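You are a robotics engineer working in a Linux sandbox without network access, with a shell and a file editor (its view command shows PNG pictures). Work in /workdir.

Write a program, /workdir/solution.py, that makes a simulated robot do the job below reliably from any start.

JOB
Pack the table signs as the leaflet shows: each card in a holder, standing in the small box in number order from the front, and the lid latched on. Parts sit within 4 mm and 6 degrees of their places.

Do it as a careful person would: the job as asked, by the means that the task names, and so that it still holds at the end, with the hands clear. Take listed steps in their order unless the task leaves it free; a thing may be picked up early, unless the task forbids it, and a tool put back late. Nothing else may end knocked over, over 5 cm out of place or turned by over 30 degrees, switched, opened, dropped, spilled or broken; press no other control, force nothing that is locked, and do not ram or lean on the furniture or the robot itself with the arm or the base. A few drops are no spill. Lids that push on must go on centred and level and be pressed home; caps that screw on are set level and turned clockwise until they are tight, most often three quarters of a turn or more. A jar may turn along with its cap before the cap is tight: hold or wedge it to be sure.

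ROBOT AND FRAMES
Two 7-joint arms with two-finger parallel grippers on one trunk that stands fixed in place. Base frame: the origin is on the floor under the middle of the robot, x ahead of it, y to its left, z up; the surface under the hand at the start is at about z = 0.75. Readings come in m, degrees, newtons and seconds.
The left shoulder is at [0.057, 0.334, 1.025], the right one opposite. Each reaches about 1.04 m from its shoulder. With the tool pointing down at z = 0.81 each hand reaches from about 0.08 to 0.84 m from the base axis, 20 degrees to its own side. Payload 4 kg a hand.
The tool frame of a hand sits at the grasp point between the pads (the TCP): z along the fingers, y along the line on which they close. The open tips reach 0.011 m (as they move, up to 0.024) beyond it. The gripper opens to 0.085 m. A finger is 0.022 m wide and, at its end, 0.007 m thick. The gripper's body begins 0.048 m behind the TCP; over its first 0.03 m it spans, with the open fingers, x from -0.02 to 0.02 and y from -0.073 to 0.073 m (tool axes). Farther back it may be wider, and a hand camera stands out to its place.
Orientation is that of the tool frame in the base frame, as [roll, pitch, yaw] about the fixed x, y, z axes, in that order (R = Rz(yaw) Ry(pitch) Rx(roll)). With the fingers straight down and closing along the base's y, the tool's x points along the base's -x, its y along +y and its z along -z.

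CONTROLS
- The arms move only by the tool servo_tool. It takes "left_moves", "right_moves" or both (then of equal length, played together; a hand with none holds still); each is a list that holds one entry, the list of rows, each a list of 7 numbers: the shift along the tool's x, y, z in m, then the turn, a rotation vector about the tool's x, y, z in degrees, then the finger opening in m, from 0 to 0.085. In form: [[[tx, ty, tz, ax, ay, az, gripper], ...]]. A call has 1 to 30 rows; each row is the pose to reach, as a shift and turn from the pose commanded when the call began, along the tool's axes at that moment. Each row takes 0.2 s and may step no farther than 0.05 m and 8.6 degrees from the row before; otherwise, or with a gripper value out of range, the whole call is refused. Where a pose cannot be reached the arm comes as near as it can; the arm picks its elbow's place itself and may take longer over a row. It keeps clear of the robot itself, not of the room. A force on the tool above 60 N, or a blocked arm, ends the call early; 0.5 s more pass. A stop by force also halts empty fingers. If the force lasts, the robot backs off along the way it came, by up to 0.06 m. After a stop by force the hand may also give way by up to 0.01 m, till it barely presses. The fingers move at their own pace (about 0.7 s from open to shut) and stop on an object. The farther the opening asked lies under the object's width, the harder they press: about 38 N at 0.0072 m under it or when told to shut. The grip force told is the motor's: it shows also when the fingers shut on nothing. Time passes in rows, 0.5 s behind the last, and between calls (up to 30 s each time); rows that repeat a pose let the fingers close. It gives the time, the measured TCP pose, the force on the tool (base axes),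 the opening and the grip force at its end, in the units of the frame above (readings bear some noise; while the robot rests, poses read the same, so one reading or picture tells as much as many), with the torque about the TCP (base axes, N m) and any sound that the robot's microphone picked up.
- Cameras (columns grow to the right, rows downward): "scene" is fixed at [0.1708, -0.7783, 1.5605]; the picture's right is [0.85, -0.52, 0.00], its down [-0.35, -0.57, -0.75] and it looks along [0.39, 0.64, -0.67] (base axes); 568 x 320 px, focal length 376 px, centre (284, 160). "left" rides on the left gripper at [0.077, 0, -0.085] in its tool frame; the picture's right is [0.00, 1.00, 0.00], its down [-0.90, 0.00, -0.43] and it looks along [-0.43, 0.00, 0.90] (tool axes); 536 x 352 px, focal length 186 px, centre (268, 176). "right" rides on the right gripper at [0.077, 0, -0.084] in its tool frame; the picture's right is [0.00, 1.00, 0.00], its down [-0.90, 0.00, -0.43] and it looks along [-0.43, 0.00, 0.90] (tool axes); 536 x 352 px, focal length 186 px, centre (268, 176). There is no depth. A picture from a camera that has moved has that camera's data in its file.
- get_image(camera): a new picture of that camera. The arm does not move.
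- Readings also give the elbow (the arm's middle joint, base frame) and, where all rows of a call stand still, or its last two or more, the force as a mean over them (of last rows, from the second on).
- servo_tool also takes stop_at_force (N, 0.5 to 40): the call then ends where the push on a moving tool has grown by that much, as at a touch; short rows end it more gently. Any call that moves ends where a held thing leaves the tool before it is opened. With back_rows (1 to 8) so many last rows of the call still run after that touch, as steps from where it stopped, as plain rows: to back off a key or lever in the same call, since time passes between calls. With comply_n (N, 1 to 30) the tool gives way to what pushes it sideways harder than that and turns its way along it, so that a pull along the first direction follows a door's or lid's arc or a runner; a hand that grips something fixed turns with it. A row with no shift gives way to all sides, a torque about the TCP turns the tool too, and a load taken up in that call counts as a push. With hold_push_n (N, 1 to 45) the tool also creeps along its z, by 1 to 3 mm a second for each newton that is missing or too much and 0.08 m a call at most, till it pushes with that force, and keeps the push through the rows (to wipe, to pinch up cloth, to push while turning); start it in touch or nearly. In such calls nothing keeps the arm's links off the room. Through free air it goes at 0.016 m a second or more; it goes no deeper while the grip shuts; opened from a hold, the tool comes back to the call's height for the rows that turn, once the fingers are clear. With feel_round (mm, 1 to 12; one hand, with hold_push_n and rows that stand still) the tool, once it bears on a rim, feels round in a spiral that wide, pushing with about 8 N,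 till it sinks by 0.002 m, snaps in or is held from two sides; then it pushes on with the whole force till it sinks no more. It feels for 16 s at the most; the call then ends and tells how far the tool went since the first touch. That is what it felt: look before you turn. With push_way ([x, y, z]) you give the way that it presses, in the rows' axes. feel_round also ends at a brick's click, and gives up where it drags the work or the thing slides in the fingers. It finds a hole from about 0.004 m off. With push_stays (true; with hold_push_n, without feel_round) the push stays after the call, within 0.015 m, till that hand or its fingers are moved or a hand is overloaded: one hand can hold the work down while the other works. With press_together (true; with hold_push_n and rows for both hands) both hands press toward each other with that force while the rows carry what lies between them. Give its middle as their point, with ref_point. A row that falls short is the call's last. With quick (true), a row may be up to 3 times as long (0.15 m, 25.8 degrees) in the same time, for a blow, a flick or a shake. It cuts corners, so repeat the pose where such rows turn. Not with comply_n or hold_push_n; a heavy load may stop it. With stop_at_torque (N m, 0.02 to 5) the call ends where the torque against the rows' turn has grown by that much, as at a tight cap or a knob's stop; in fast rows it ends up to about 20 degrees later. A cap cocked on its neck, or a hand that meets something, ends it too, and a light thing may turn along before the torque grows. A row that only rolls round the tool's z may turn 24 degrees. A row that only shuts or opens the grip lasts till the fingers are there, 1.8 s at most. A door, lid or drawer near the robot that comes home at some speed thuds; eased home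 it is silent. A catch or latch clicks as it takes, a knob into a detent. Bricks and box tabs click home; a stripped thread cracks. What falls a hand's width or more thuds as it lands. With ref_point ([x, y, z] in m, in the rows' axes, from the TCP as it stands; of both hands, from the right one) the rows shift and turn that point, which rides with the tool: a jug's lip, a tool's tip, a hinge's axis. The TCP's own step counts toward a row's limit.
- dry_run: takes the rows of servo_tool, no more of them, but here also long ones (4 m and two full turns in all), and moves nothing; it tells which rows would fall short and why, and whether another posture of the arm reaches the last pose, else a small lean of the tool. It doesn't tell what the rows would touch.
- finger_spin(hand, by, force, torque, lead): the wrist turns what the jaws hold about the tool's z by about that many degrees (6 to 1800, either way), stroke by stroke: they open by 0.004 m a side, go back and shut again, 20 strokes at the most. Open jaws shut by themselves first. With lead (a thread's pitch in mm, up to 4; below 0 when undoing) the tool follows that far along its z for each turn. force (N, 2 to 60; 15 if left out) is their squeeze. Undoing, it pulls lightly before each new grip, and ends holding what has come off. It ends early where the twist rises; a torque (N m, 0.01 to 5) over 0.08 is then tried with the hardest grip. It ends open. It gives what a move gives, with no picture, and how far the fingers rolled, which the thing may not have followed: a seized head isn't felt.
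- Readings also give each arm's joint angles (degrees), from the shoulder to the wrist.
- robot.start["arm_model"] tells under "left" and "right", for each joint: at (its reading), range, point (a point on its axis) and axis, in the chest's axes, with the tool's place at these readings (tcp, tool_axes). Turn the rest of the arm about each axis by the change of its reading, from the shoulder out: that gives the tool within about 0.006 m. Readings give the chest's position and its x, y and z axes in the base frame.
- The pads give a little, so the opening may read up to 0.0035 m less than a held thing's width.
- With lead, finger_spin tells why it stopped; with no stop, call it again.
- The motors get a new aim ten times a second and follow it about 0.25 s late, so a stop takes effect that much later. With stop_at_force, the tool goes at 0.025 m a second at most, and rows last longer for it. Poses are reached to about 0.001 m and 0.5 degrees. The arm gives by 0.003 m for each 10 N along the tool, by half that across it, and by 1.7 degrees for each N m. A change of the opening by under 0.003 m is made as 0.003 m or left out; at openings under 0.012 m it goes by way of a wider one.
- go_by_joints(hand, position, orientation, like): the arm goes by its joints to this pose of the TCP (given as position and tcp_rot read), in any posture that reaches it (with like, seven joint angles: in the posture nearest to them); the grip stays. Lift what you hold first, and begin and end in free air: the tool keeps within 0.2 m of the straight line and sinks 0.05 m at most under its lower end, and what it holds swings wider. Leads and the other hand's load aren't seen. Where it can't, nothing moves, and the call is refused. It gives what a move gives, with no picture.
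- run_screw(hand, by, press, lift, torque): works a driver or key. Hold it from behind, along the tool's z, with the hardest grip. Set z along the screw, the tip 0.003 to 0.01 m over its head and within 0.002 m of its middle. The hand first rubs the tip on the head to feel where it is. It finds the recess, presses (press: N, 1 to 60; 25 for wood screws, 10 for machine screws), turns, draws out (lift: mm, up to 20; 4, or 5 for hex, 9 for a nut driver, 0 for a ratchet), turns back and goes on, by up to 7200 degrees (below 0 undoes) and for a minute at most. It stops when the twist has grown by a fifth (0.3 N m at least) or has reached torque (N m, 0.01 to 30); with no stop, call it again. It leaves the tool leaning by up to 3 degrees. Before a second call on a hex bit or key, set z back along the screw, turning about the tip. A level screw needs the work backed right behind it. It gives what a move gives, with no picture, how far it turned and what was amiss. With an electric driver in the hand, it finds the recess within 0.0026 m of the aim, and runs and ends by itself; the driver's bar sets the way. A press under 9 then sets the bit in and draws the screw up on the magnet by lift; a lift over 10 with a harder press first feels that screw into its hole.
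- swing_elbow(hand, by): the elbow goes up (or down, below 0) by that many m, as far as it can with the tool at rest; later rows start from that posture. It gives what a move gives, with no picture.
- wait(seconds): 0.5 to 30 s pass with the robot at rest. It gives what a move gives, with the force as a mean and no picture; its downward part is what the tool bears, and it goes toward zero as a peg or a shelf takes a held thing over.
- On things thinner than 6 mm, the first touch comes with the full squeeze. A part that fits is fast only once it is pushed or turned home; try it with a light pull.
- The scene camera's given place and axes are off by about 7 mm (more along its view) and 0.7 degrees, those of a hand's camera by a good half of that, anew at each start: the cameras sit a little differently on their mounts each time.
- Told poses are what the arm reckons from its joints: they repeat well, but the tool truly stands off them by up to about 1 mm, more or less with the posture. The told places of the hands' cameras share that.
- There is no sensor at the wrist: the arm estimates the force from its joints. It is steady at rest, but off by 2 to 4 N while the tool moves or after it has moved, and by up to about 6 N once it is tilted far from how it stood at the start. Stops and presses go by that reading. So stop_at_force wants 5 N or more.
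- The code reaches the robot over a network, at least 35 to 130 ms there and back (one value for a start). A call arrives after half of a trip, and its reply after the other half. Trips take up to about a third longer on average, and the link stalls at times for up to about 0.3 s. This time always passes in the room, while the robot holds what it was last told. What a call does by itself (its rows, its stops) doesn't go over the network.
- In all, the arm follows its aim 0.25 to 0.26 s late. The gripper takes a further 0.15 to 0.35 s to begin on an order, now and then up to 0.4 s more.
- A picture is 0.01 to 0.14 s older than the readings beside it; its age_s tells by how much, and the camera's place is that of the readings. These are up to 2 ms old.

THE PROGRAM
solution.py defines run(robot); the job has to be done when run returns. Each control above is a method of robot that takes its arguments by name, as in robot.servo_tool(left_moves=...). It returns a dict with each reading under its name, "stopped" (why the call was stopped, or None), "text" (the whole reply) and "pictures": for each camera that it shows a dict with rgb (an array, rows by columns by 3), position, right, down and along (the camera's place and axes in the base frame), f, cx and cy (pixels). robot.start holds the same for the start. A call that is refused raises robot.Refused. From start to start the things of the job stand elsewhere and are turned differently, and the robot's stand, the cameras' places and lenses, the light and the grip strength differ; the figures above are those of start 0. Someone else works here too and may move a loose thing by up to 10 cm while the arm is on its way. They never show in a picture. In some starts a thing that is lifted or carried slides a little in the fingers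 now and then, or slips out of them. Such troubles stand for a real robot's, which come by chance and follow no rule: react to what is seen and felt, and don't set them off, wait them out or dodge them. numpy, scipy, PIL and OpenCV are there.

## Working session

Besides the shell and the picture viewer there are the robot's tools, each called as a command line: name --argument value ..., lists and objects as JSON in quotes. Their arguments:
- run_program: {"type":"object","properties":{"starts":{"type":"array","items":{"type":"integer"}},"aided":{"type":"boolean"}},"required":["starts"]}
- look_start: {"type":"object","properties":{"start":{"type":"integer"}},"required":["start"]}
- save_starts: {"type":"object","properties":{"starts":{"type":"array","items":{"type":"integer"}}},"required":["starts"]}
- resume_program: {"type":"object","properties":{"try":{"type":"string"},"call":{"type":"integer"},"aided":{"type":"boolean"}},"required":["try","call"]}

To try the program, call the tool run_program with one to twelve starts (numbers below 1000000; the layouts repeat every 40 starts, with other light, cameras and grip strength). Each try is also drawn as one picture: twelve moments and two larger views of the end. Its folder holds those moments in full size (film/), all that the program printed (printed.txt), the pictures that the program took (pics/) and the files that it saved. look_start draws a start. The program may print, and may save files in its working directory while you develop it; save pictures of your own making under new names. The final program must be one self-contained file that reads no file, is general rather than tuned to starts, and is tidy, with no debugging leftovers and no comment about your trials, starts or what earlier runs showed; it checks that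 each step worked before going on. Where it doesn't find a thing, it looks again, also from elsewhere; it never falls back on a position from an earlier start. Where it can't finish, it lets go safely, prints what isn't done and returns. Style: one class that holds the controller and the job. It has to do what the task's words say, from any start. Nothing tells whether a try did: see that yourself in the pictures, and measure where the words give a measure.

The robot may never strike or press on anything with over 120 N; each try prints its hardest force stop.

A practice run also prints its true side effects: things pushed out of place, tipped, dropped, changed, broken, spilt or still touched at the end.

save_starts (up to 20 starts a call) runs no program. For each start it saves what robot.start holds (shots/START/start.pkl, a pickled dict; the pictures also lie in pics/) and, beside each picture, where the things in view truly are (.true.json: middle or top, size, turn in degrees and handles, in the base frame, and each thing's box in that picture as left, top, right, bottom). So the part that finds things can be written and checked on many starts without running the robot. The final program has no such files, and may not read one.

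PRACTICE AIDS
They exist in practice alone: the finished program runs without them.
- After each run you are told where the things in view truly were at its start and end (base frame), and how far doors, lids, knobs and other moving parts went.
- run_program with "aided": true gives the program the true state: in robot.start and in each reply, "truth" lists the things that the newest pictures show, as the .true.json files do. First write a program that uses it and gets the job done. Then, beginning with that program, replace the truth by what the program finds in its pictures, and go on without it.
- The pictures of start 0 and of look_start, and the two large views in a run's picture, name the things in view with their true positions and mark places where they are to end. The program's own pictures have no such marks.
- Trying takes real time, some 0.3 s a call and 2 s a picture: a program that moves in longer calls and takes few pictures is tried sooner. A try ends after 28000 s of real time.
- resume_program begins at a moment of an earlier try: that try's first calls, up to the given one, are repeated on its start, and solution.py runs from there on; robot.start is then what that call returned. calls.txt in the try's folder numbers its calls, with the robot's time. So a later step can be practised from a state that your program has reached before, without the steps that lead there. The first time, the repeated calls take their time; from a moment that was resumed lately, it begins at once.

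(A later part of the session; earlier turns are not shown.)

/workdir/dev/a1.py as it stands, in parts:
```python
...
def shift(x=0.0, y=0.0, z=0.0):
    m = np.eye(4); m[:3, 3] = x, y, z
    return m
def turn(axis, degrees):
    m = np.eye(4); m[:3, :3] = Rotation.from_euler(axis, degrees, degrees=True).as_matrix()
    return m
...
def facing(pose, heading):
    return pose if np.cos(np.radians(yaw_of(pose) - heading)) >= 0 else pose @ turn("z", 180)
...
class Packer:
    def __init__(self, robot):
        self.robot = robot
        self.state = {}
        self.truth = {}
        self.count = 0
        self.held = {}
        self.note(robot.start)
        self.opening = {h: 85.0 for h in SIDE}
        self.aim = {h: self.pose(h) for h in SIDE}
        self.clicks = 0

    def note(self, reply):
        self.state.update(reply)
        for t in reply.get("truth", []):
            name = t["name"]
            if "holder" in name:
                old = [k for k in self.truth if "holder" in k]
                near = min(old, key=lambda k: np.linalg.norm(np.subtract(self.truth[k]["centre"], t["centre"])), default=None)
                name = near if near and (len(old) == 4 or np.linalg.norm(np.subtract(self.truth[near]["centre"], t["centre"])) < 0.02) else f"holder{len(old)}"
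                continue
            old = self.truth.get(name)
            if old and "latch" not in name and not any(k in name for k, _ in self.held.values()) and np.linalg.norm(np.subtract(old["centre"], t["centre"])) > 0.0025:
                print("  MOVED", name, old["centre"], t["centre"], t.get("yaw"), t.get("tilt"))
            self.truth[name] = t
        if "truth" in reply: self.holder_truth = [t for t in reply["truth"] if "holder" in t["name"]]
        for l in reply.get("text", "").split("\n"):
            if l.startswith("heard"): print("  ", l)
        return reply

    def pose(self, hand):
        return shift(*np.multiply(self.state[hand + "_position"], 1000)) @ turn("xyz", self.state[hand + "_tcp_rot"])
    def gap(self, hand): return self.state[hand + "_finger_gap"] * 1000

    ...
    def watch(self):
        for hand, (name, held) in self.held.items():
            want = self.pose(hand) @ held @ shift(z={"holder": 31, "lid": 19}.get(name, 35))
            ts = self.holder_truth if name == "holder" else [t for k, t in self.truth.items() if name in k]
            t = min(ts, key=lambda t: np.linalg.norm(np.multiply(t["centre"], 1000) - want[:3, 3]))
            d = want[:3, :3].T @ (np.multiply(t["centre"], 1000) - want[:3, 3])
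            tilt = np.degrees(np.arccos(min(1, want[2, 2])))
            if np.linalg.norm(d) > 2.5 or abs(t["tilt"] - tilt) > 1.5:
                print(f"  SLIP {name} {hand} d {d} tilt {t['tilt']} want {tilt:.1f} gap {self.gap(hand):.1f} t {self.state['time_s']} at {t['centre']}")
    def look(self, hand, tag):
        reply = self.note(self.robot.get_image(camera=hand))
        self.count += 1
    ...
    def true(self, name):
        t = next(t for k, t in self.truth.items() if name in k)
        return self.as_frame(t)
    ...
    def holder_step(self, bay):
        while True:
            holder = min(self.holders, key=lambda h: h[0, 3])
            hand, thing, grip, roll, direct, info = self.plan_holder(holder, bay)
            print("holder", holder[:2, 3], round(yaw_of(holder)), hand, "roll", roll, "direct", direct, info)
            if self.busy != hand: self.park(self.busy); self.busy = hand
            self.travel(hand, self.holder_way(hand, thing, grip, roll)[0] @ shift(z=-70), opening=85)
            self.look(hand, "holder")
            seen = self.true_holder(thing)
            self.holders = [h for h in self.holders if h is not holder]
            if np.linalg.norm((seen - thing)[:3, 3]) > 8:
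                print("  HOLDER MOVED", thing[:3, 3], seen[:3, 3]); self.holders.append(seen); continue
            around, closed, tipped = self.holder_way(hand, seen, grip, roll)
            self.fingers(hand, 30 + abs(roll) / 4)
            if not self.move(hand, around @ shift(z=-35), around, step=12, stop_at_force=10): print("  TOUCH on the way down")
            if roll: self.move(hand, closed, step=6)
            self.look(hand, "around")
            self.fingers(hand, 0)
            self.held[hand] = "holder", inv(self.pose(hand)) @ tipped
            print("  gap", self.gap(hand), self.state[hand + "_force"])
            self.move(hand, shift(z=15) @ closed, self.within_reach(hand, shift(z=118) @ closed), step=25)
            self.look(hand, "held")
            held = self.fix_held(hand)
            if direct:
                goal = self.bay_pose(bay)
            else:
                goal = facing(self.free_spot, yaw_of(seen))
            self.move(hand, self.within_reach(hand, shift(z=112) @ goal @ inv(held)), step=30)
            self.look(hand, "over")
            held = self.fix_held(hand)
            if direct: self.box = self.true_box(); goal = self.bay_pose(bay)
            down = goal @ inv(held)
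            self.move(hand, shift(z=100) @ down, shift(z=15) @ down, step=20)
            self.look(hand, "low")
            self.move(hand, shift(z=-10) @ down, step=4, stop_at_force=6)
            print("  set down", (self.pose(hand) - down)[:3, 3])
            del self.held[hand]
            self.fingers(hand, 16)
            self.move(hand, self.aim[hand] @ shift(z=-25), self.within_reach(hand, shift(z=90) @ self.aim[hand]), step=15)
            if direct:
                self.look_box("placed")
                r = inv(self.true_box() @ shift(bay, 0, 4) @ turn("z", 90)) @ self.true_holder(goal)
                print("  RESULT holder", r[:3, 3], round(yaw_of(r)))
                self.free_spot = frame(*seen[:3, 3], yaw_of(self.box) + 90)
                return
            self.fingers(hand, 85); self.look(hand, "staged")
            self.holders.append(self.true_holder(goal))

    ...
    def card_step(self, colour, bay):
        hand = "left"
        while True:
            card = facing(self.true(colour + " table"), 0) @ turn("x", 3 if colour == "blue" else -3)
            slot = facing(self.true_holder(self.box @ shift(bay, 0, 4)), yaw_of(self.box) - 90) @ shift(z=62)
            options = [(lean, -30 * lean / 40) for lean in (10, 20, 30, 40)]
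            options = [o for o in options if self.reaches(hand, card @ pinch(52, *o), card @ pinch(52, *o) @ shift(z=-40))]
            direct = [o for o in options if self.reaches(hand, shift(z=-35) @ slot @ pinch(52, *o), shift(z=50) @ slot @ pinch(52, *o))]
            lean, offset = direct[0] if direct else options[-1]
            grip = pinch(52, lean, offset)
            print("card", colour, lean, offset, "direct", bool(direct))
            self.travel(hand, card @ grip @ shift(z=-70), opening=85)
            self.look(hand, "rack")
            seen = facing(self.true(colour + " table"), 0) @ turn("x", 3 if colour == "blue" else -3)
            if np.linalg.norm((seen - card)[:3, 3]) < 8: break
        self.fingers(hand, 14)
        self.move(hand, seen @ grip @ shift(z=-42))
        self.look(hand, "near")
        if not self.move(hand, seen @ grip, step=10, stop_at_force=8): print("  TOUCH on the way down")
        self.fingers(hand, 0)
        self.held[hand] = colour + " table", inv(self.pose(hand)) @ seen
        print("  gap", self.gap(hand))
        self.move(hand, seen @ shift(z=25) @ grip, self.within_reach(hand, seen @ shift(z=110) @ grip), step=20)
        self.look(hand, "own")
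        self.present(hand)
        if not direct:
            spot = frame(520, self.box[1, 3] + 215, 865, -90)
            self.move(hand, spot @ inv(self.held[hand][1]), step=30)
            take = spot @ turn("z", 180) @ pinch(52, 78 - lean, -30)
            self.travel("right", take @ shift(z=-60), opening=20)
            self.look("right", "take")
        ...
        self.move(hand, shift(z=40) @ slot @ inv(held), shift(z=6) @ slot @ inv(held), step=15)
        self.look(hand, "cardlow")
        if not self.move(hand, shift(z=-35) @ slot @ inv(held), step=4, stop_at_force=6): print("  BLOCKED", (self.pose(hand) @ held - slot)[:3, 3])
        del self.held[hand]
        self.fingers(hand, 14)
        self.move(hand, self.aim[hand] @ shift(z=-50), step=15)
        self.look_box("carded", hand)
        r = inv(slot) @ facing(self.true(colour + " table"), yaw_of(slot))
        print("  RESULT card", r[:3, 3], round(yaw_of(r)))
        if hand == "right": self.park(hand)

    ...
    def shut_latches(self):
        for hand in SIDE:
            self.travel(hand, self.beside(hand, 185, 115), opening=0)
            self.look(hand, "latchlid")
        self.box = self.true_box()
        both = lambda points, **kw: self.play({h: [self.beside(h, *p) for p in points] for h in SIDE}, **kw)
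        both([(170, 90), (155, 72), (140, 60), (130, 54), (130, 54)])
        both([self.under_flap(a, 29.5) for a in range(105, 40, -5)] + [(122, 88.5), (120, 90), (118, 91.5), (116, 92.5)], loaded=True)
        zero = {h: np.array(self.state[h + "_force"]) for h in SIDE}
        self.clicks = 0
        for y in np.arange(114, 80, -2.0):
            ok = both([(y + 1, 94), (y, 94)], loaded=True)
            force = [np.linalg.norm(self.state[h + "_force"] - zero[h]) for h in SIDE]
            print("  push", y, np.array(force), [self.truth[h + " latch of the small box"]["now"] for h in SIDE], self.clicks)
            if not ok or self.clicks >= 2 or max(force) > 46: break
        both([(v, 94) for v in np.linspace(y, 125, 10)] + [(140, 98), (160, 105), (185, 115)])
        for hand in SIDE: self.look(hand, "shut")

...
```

View /workdir/v/m.png

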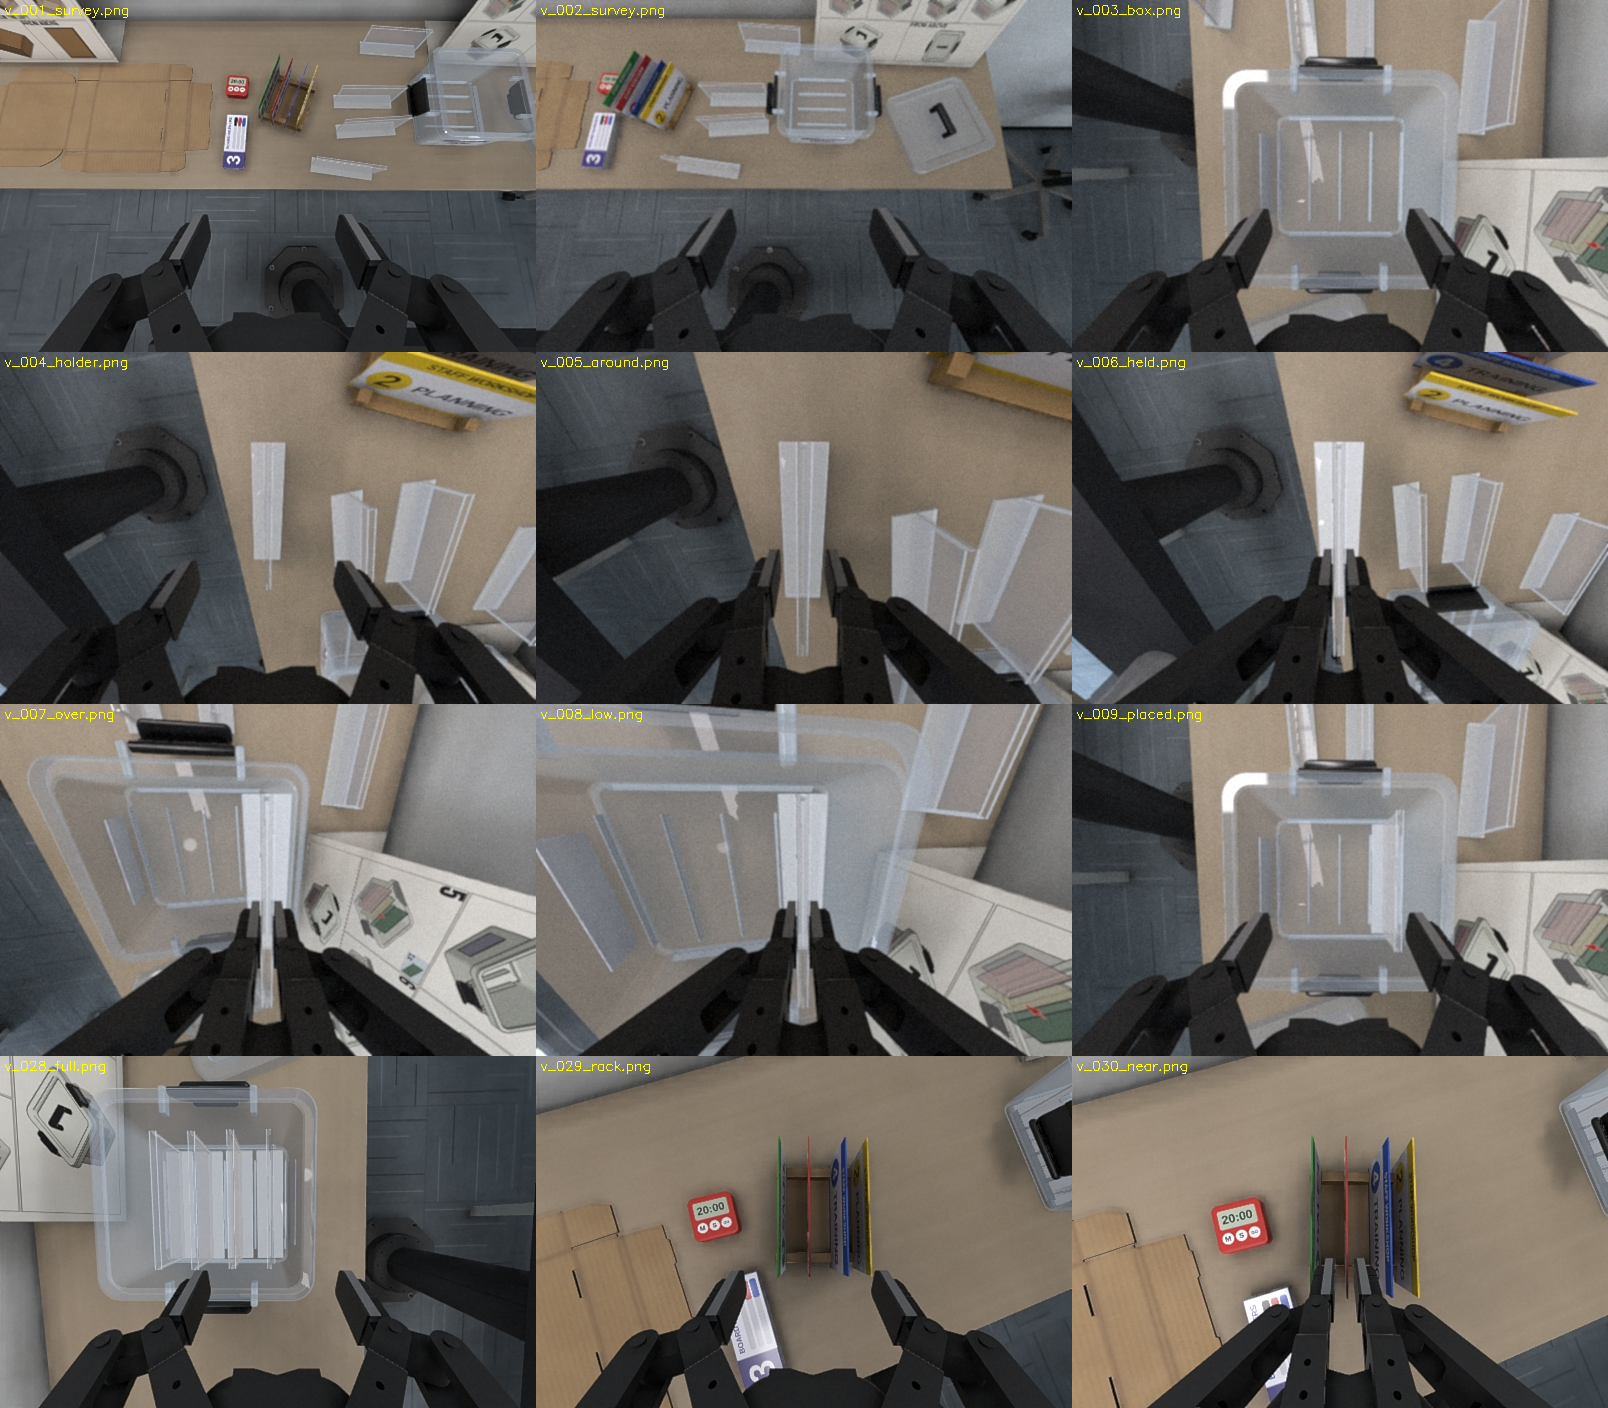

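View /workdir/v/m2.png

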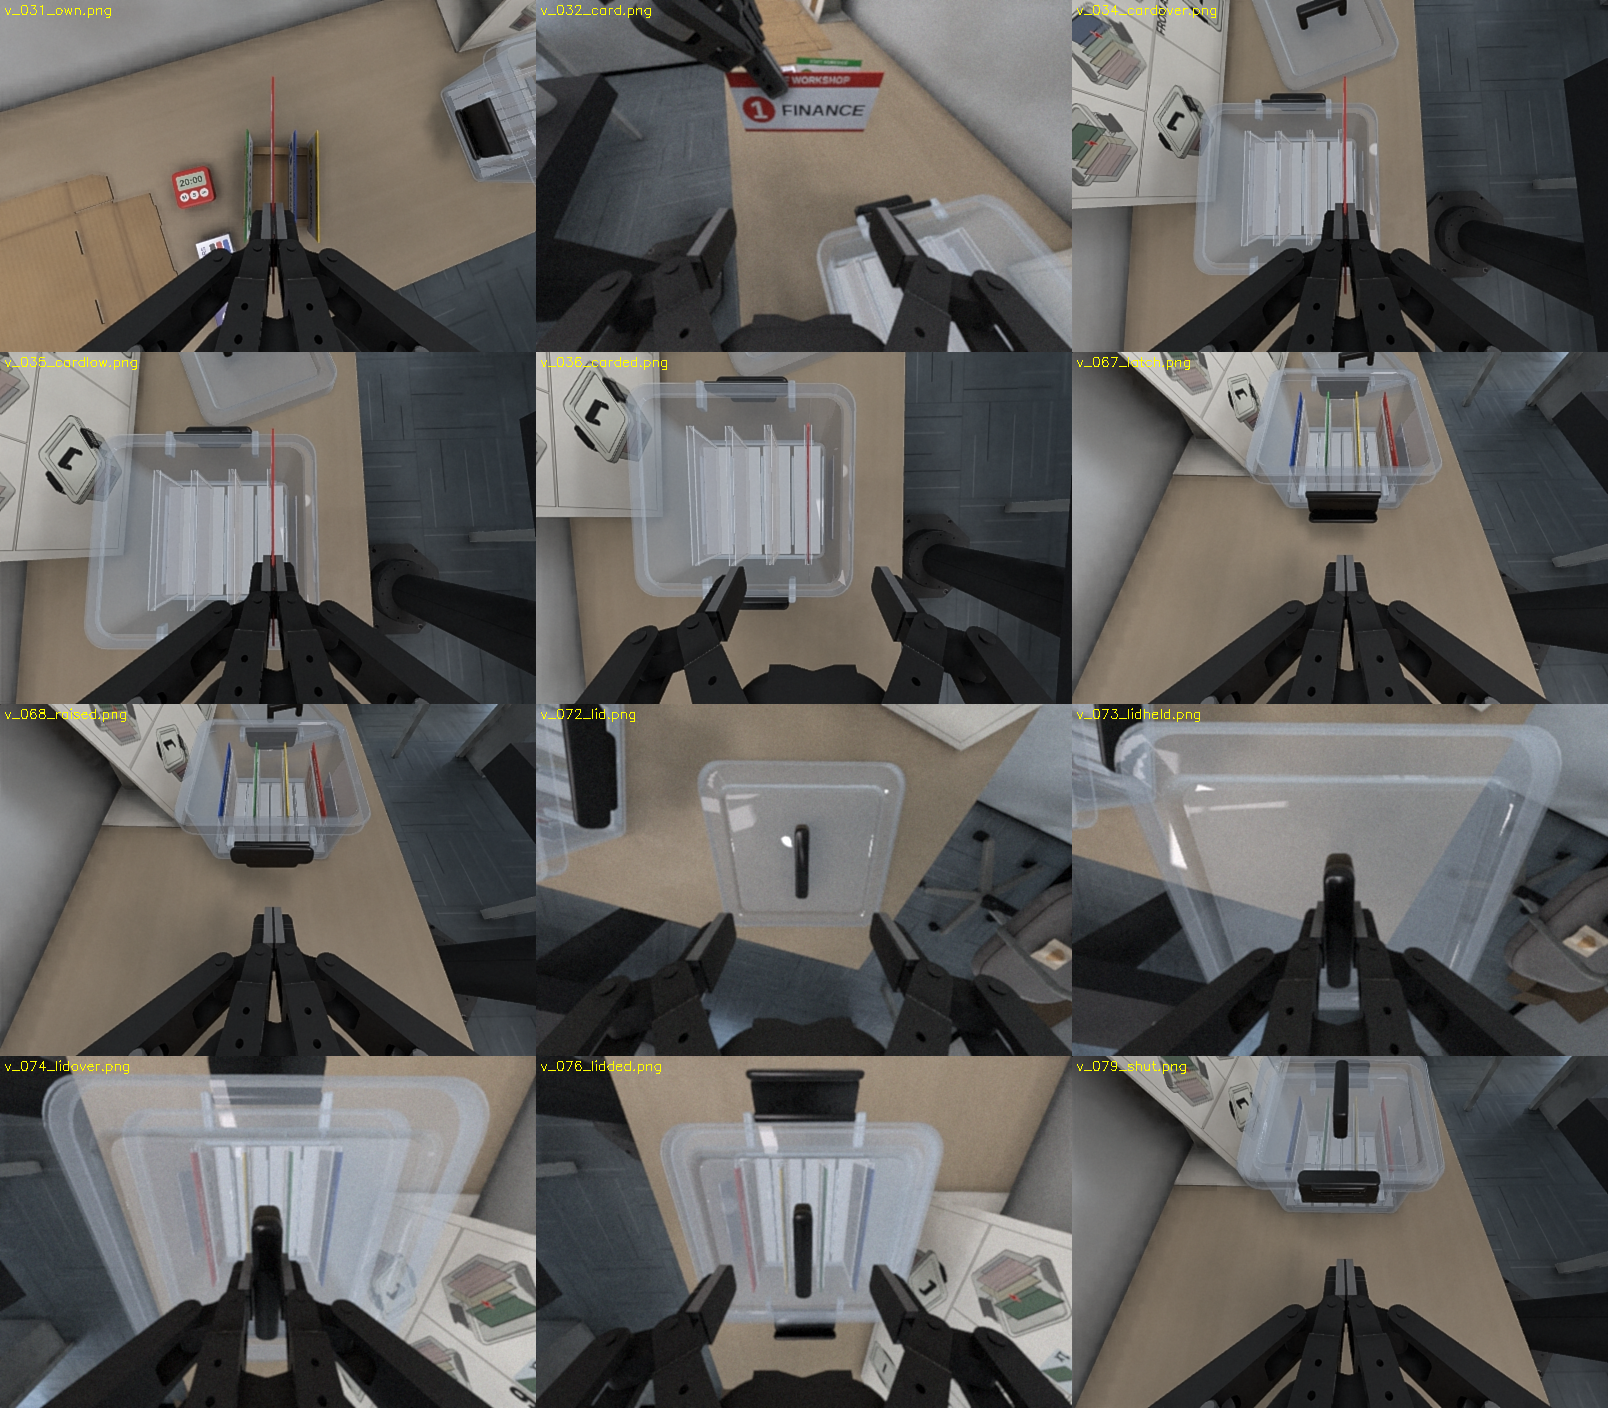

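```bash
cd /workdir; python3 - <<'E'
s=open('dev/a1.py').read()
s=s.replace('''            if old and "latch" not in name and not any(k in name for k, _ in self.held.values()) and np.linalg.norm(np.subtract(old["centre"], t["centre"])) > 0.0025:
                print("  MOVED", name, old["centre"], t["centre"], t.get("yaw"), t.get("tilt"))''','''            if old and "latch" not in name and not any(k in name for k, _ in self.held.values()) and np.linalg.norm(np.subtract(old["centre"], t["centre"])) > 0.004 and self.told.get(name, 0) < 3:
                self.told[name] = self.told.get(name, 0) + 1
                print("  MOVED", name, old["centre"], t["centre"], t.get("yaw"), t.get("tilt"), "t", reply["time_s"])''')
s=s.replace('''        self.count = 0
''','''        self.count = 0
        self.told = {}
''')
s=s.replace('''facing(self.true(colour + " table"), 0) @ turn("x", 3 if colour == "blue" else -3)''','''facing(self.true(colour + " table"), 0) @ shift(z=35) @ turn("x", 3 if colour == "blue" else -3) @ shift(z=-35)''')
s=s.replace('''            if l.startswith("heard"): print("  ", l)''','''            if l.startswith("heard"): print("  ", l, reply["time_s"])''')
s=s.replace('''                print(f"  SLIP''','''                if self.told.get((name, round(np.linalg.norm(d) / 3)), 0) < 1: print(f"  SLIP''')
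s=s.replace('''at {t['centre']}")
''','''at {t['centre']}")
                self.told[name, round(np.linalg.norm(d) / 3)] = 1
''')
s=s.replace('''            print("  push", y, np.array(force)''','''            if not ok or self.clicks or max(force) > 30: print("  push", y, np.array(force)''')
s=s.replace('''            print("  gap", self.gap(hand), self.state[hand + "_force"])
''','''            if abs(self.gap(hand) - 7.2) > 0.5: print("  gap", self.gap(hand), self.state[hand + "_force"])
''')
s=s.replace('''        print("  gap", self.gap(hand))
''','''        if abs(self.gap(hand) - 1.7) > 0.5: print("  gap", self.gap(hand))
''')
s=s.replace('''            print("  set down", (self.pose(hand) - down)[:3, 3])
            del''','''            if np.linalg.norm((self.pose(hand) - down)[:3, 3]) > 2.5: print("  set down", (self.pose(hand) - down)[:3, 3])
            del''')
s=s.replace('''                print("  RESULT holder"''','''                if np.linalg.norm(r[:3, 3]) > 2.2: print("  RESULT holder"''')
s=s.replace('''        print("  RESULT card"''','''        if np.linalg.norm(r[:3, 3] + (0, 0, 58)) > 3: print("  RESULT card"''')
s=s.replace('''            print("card", colour''','''            if not direct: print("card", colour''')
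s=s.replace('''            print("holder", holder[:2, 3]''','''            if roll or not direct: print("holder", holder[:2, 3]''')
open('dev/a1.py','w').write(s)
E
cp dev/a1.py solution.py; tail -30 runs/025_start22/printed.txt | cut -c1-200; cat runs/025_start22/calls.txt | tail -3
```

```text
33 asked [ 0.7  0.5 -0.1] got [ 1.1  0.1 80.4] [89.9, -0.2, -0.2] F [-0.6, -0.5, -0.2] box [0. 0. 0.] 8 slid 1 0
  MOVED lid with the black handle [0.724, -0.175, 0.85] [0.723, -0.176, 0.872] 98.0 1
  MOVED lid with the black handle [0.723, -0.175, 0.87] [0.724, -0.175, 0.858] 98.0 1
  MOVED lid with the black handle [0.724, -0.175, 0.858] [0.724, -0.175, 0.85] 98.0 0
34 asked [1.1 0.4 0.4] got [ 1.2  0.2 80.4] [90.3, -0.1, 0.0] F [-2.1, 0.7, 2.8] box [0. 0. 0.] 8 slid 1 0
  MOVED lid with the black handle [0.724, -0.175, 0.85] [0.724, -0.175, 0.873] 98.0 0
  MOVED lid with the black handle [0.724, -0.175, 0.873] [0.722, -0.175, 0.871] 98.0 0
  MOVED lid with the black handle [0.722, -0.175, 0.871] [0.722, -0.175, 0.859] 98.0 0
  MOVED lid with the black handle [0.722, -0.175, 0.859] [0.723, -0.175, 0.851] 98.0 0
35 asked [-0.5  0.1 -0.4] got [ 0.1  0.6 80.5] [89.8, -0.0, -0.1] F [0.0, 1.3, 0.7] box [0. 0. 0.] 8 slid 0 0
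  MOVED lid with the black handle [0.723, -0.175, 0.851] [0.722, -0.176, 0.872] 98.0 0
  MOVED lid with the black handle [0.724, -0.177, 0.871] [0.724, -0.176, 0.858] 97.0 0
  MOVED lid with the black handle [0.724, -0.176, 0.858] [0.724, -0.176, 0.85] 97.0 0
36 asked [ 1.5 -0.8 -0.3] got [ 1.4 -0.7 80.4] [89.3, 0.0, -0.1] F [0.4, 1.0, 0.4] box [0. 0. 0.] 8 slid 1 0
  MOVED lid with the black handle [0.724, -0.176, 0.85] [0.724, -0.177, 0.872] 98.0 0
  MOVED lid with the black handle [0.724, -0.177, 0.872] [0.721, -0.177, 0.871] 98.0 0
  MOVED lid with the black handle [0.721, -0.177, 0.871] [0.722, -0.177, 0.858] 98.0 0
  MOVED lid with the black handle [0.722, -0.177, 0.858] [0.722, -0.176, 0.85] 98.0 0
37 asked [-1.3 -0.7  0.3] got [-1.2 -0.6 80.3] [90.3, -0.0, -0.1] F [-2.1, 1.1, 1.7] box [0. 0. 0.] 8 slid 1 0
  MOVED lid with the black handle [0.722, -0.176, 0.85] [0.721, -0.177, 0.873] 98.0 0
  MOVED lid with the black handle [0.721, -0.177, 0.873] [0.724, -0.177, 0.871] 98.0 1
  MOVED lid with the black handle [0.724, -0.177, 0.871] [0.723, -0.177, 0.859] 98.0 0
  MOVED lid with the black handle [0.723, -0.177, 0.859] [0.724, -0.177, 0.851] 98.0 0
38 asked [ 0.6 -1.1 -0.1] got [ 0.9 -1.5 80.5] [89.9, 0.1, 0.1] F [0.3, 1.6, 0.9] box [0. 0. 0.] 8 slid 0 0
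  MOVED lid with the black handle [0.724, -0.177, 0.851] [0.724, -0.177, 0.873] 98.0 0
  MOVED lid with the black handle [0.724, -0.177, 0.873] [0.722, -0.175, 0.87] 98.0 0
  MOVED lid with the black handle [0.722, -0.175, 0.87] [0.722, -0.175, 0.859] 98.0 0
  MOVED lid with the black handle [0.722, -0.175, 0.859] [0.723, -0.175, 0.851] 98.0 0
39 asked [-0.2  0.5 -0.1] got [ 0.2  0.9 80.4] [89.9, -0.0, -0.1] F [-0.1, 2.4, 0.6] box [0. 0. 0.] 8 slid 0 0
  MOVED lid with the black handle [0.723, -0.175, 0.851] [0.722, -0.175, 0.873] 98.0 0
385 556.8 s servo_tool
386 558.3 s servo_tool
387 559.4 s servo_tool
```

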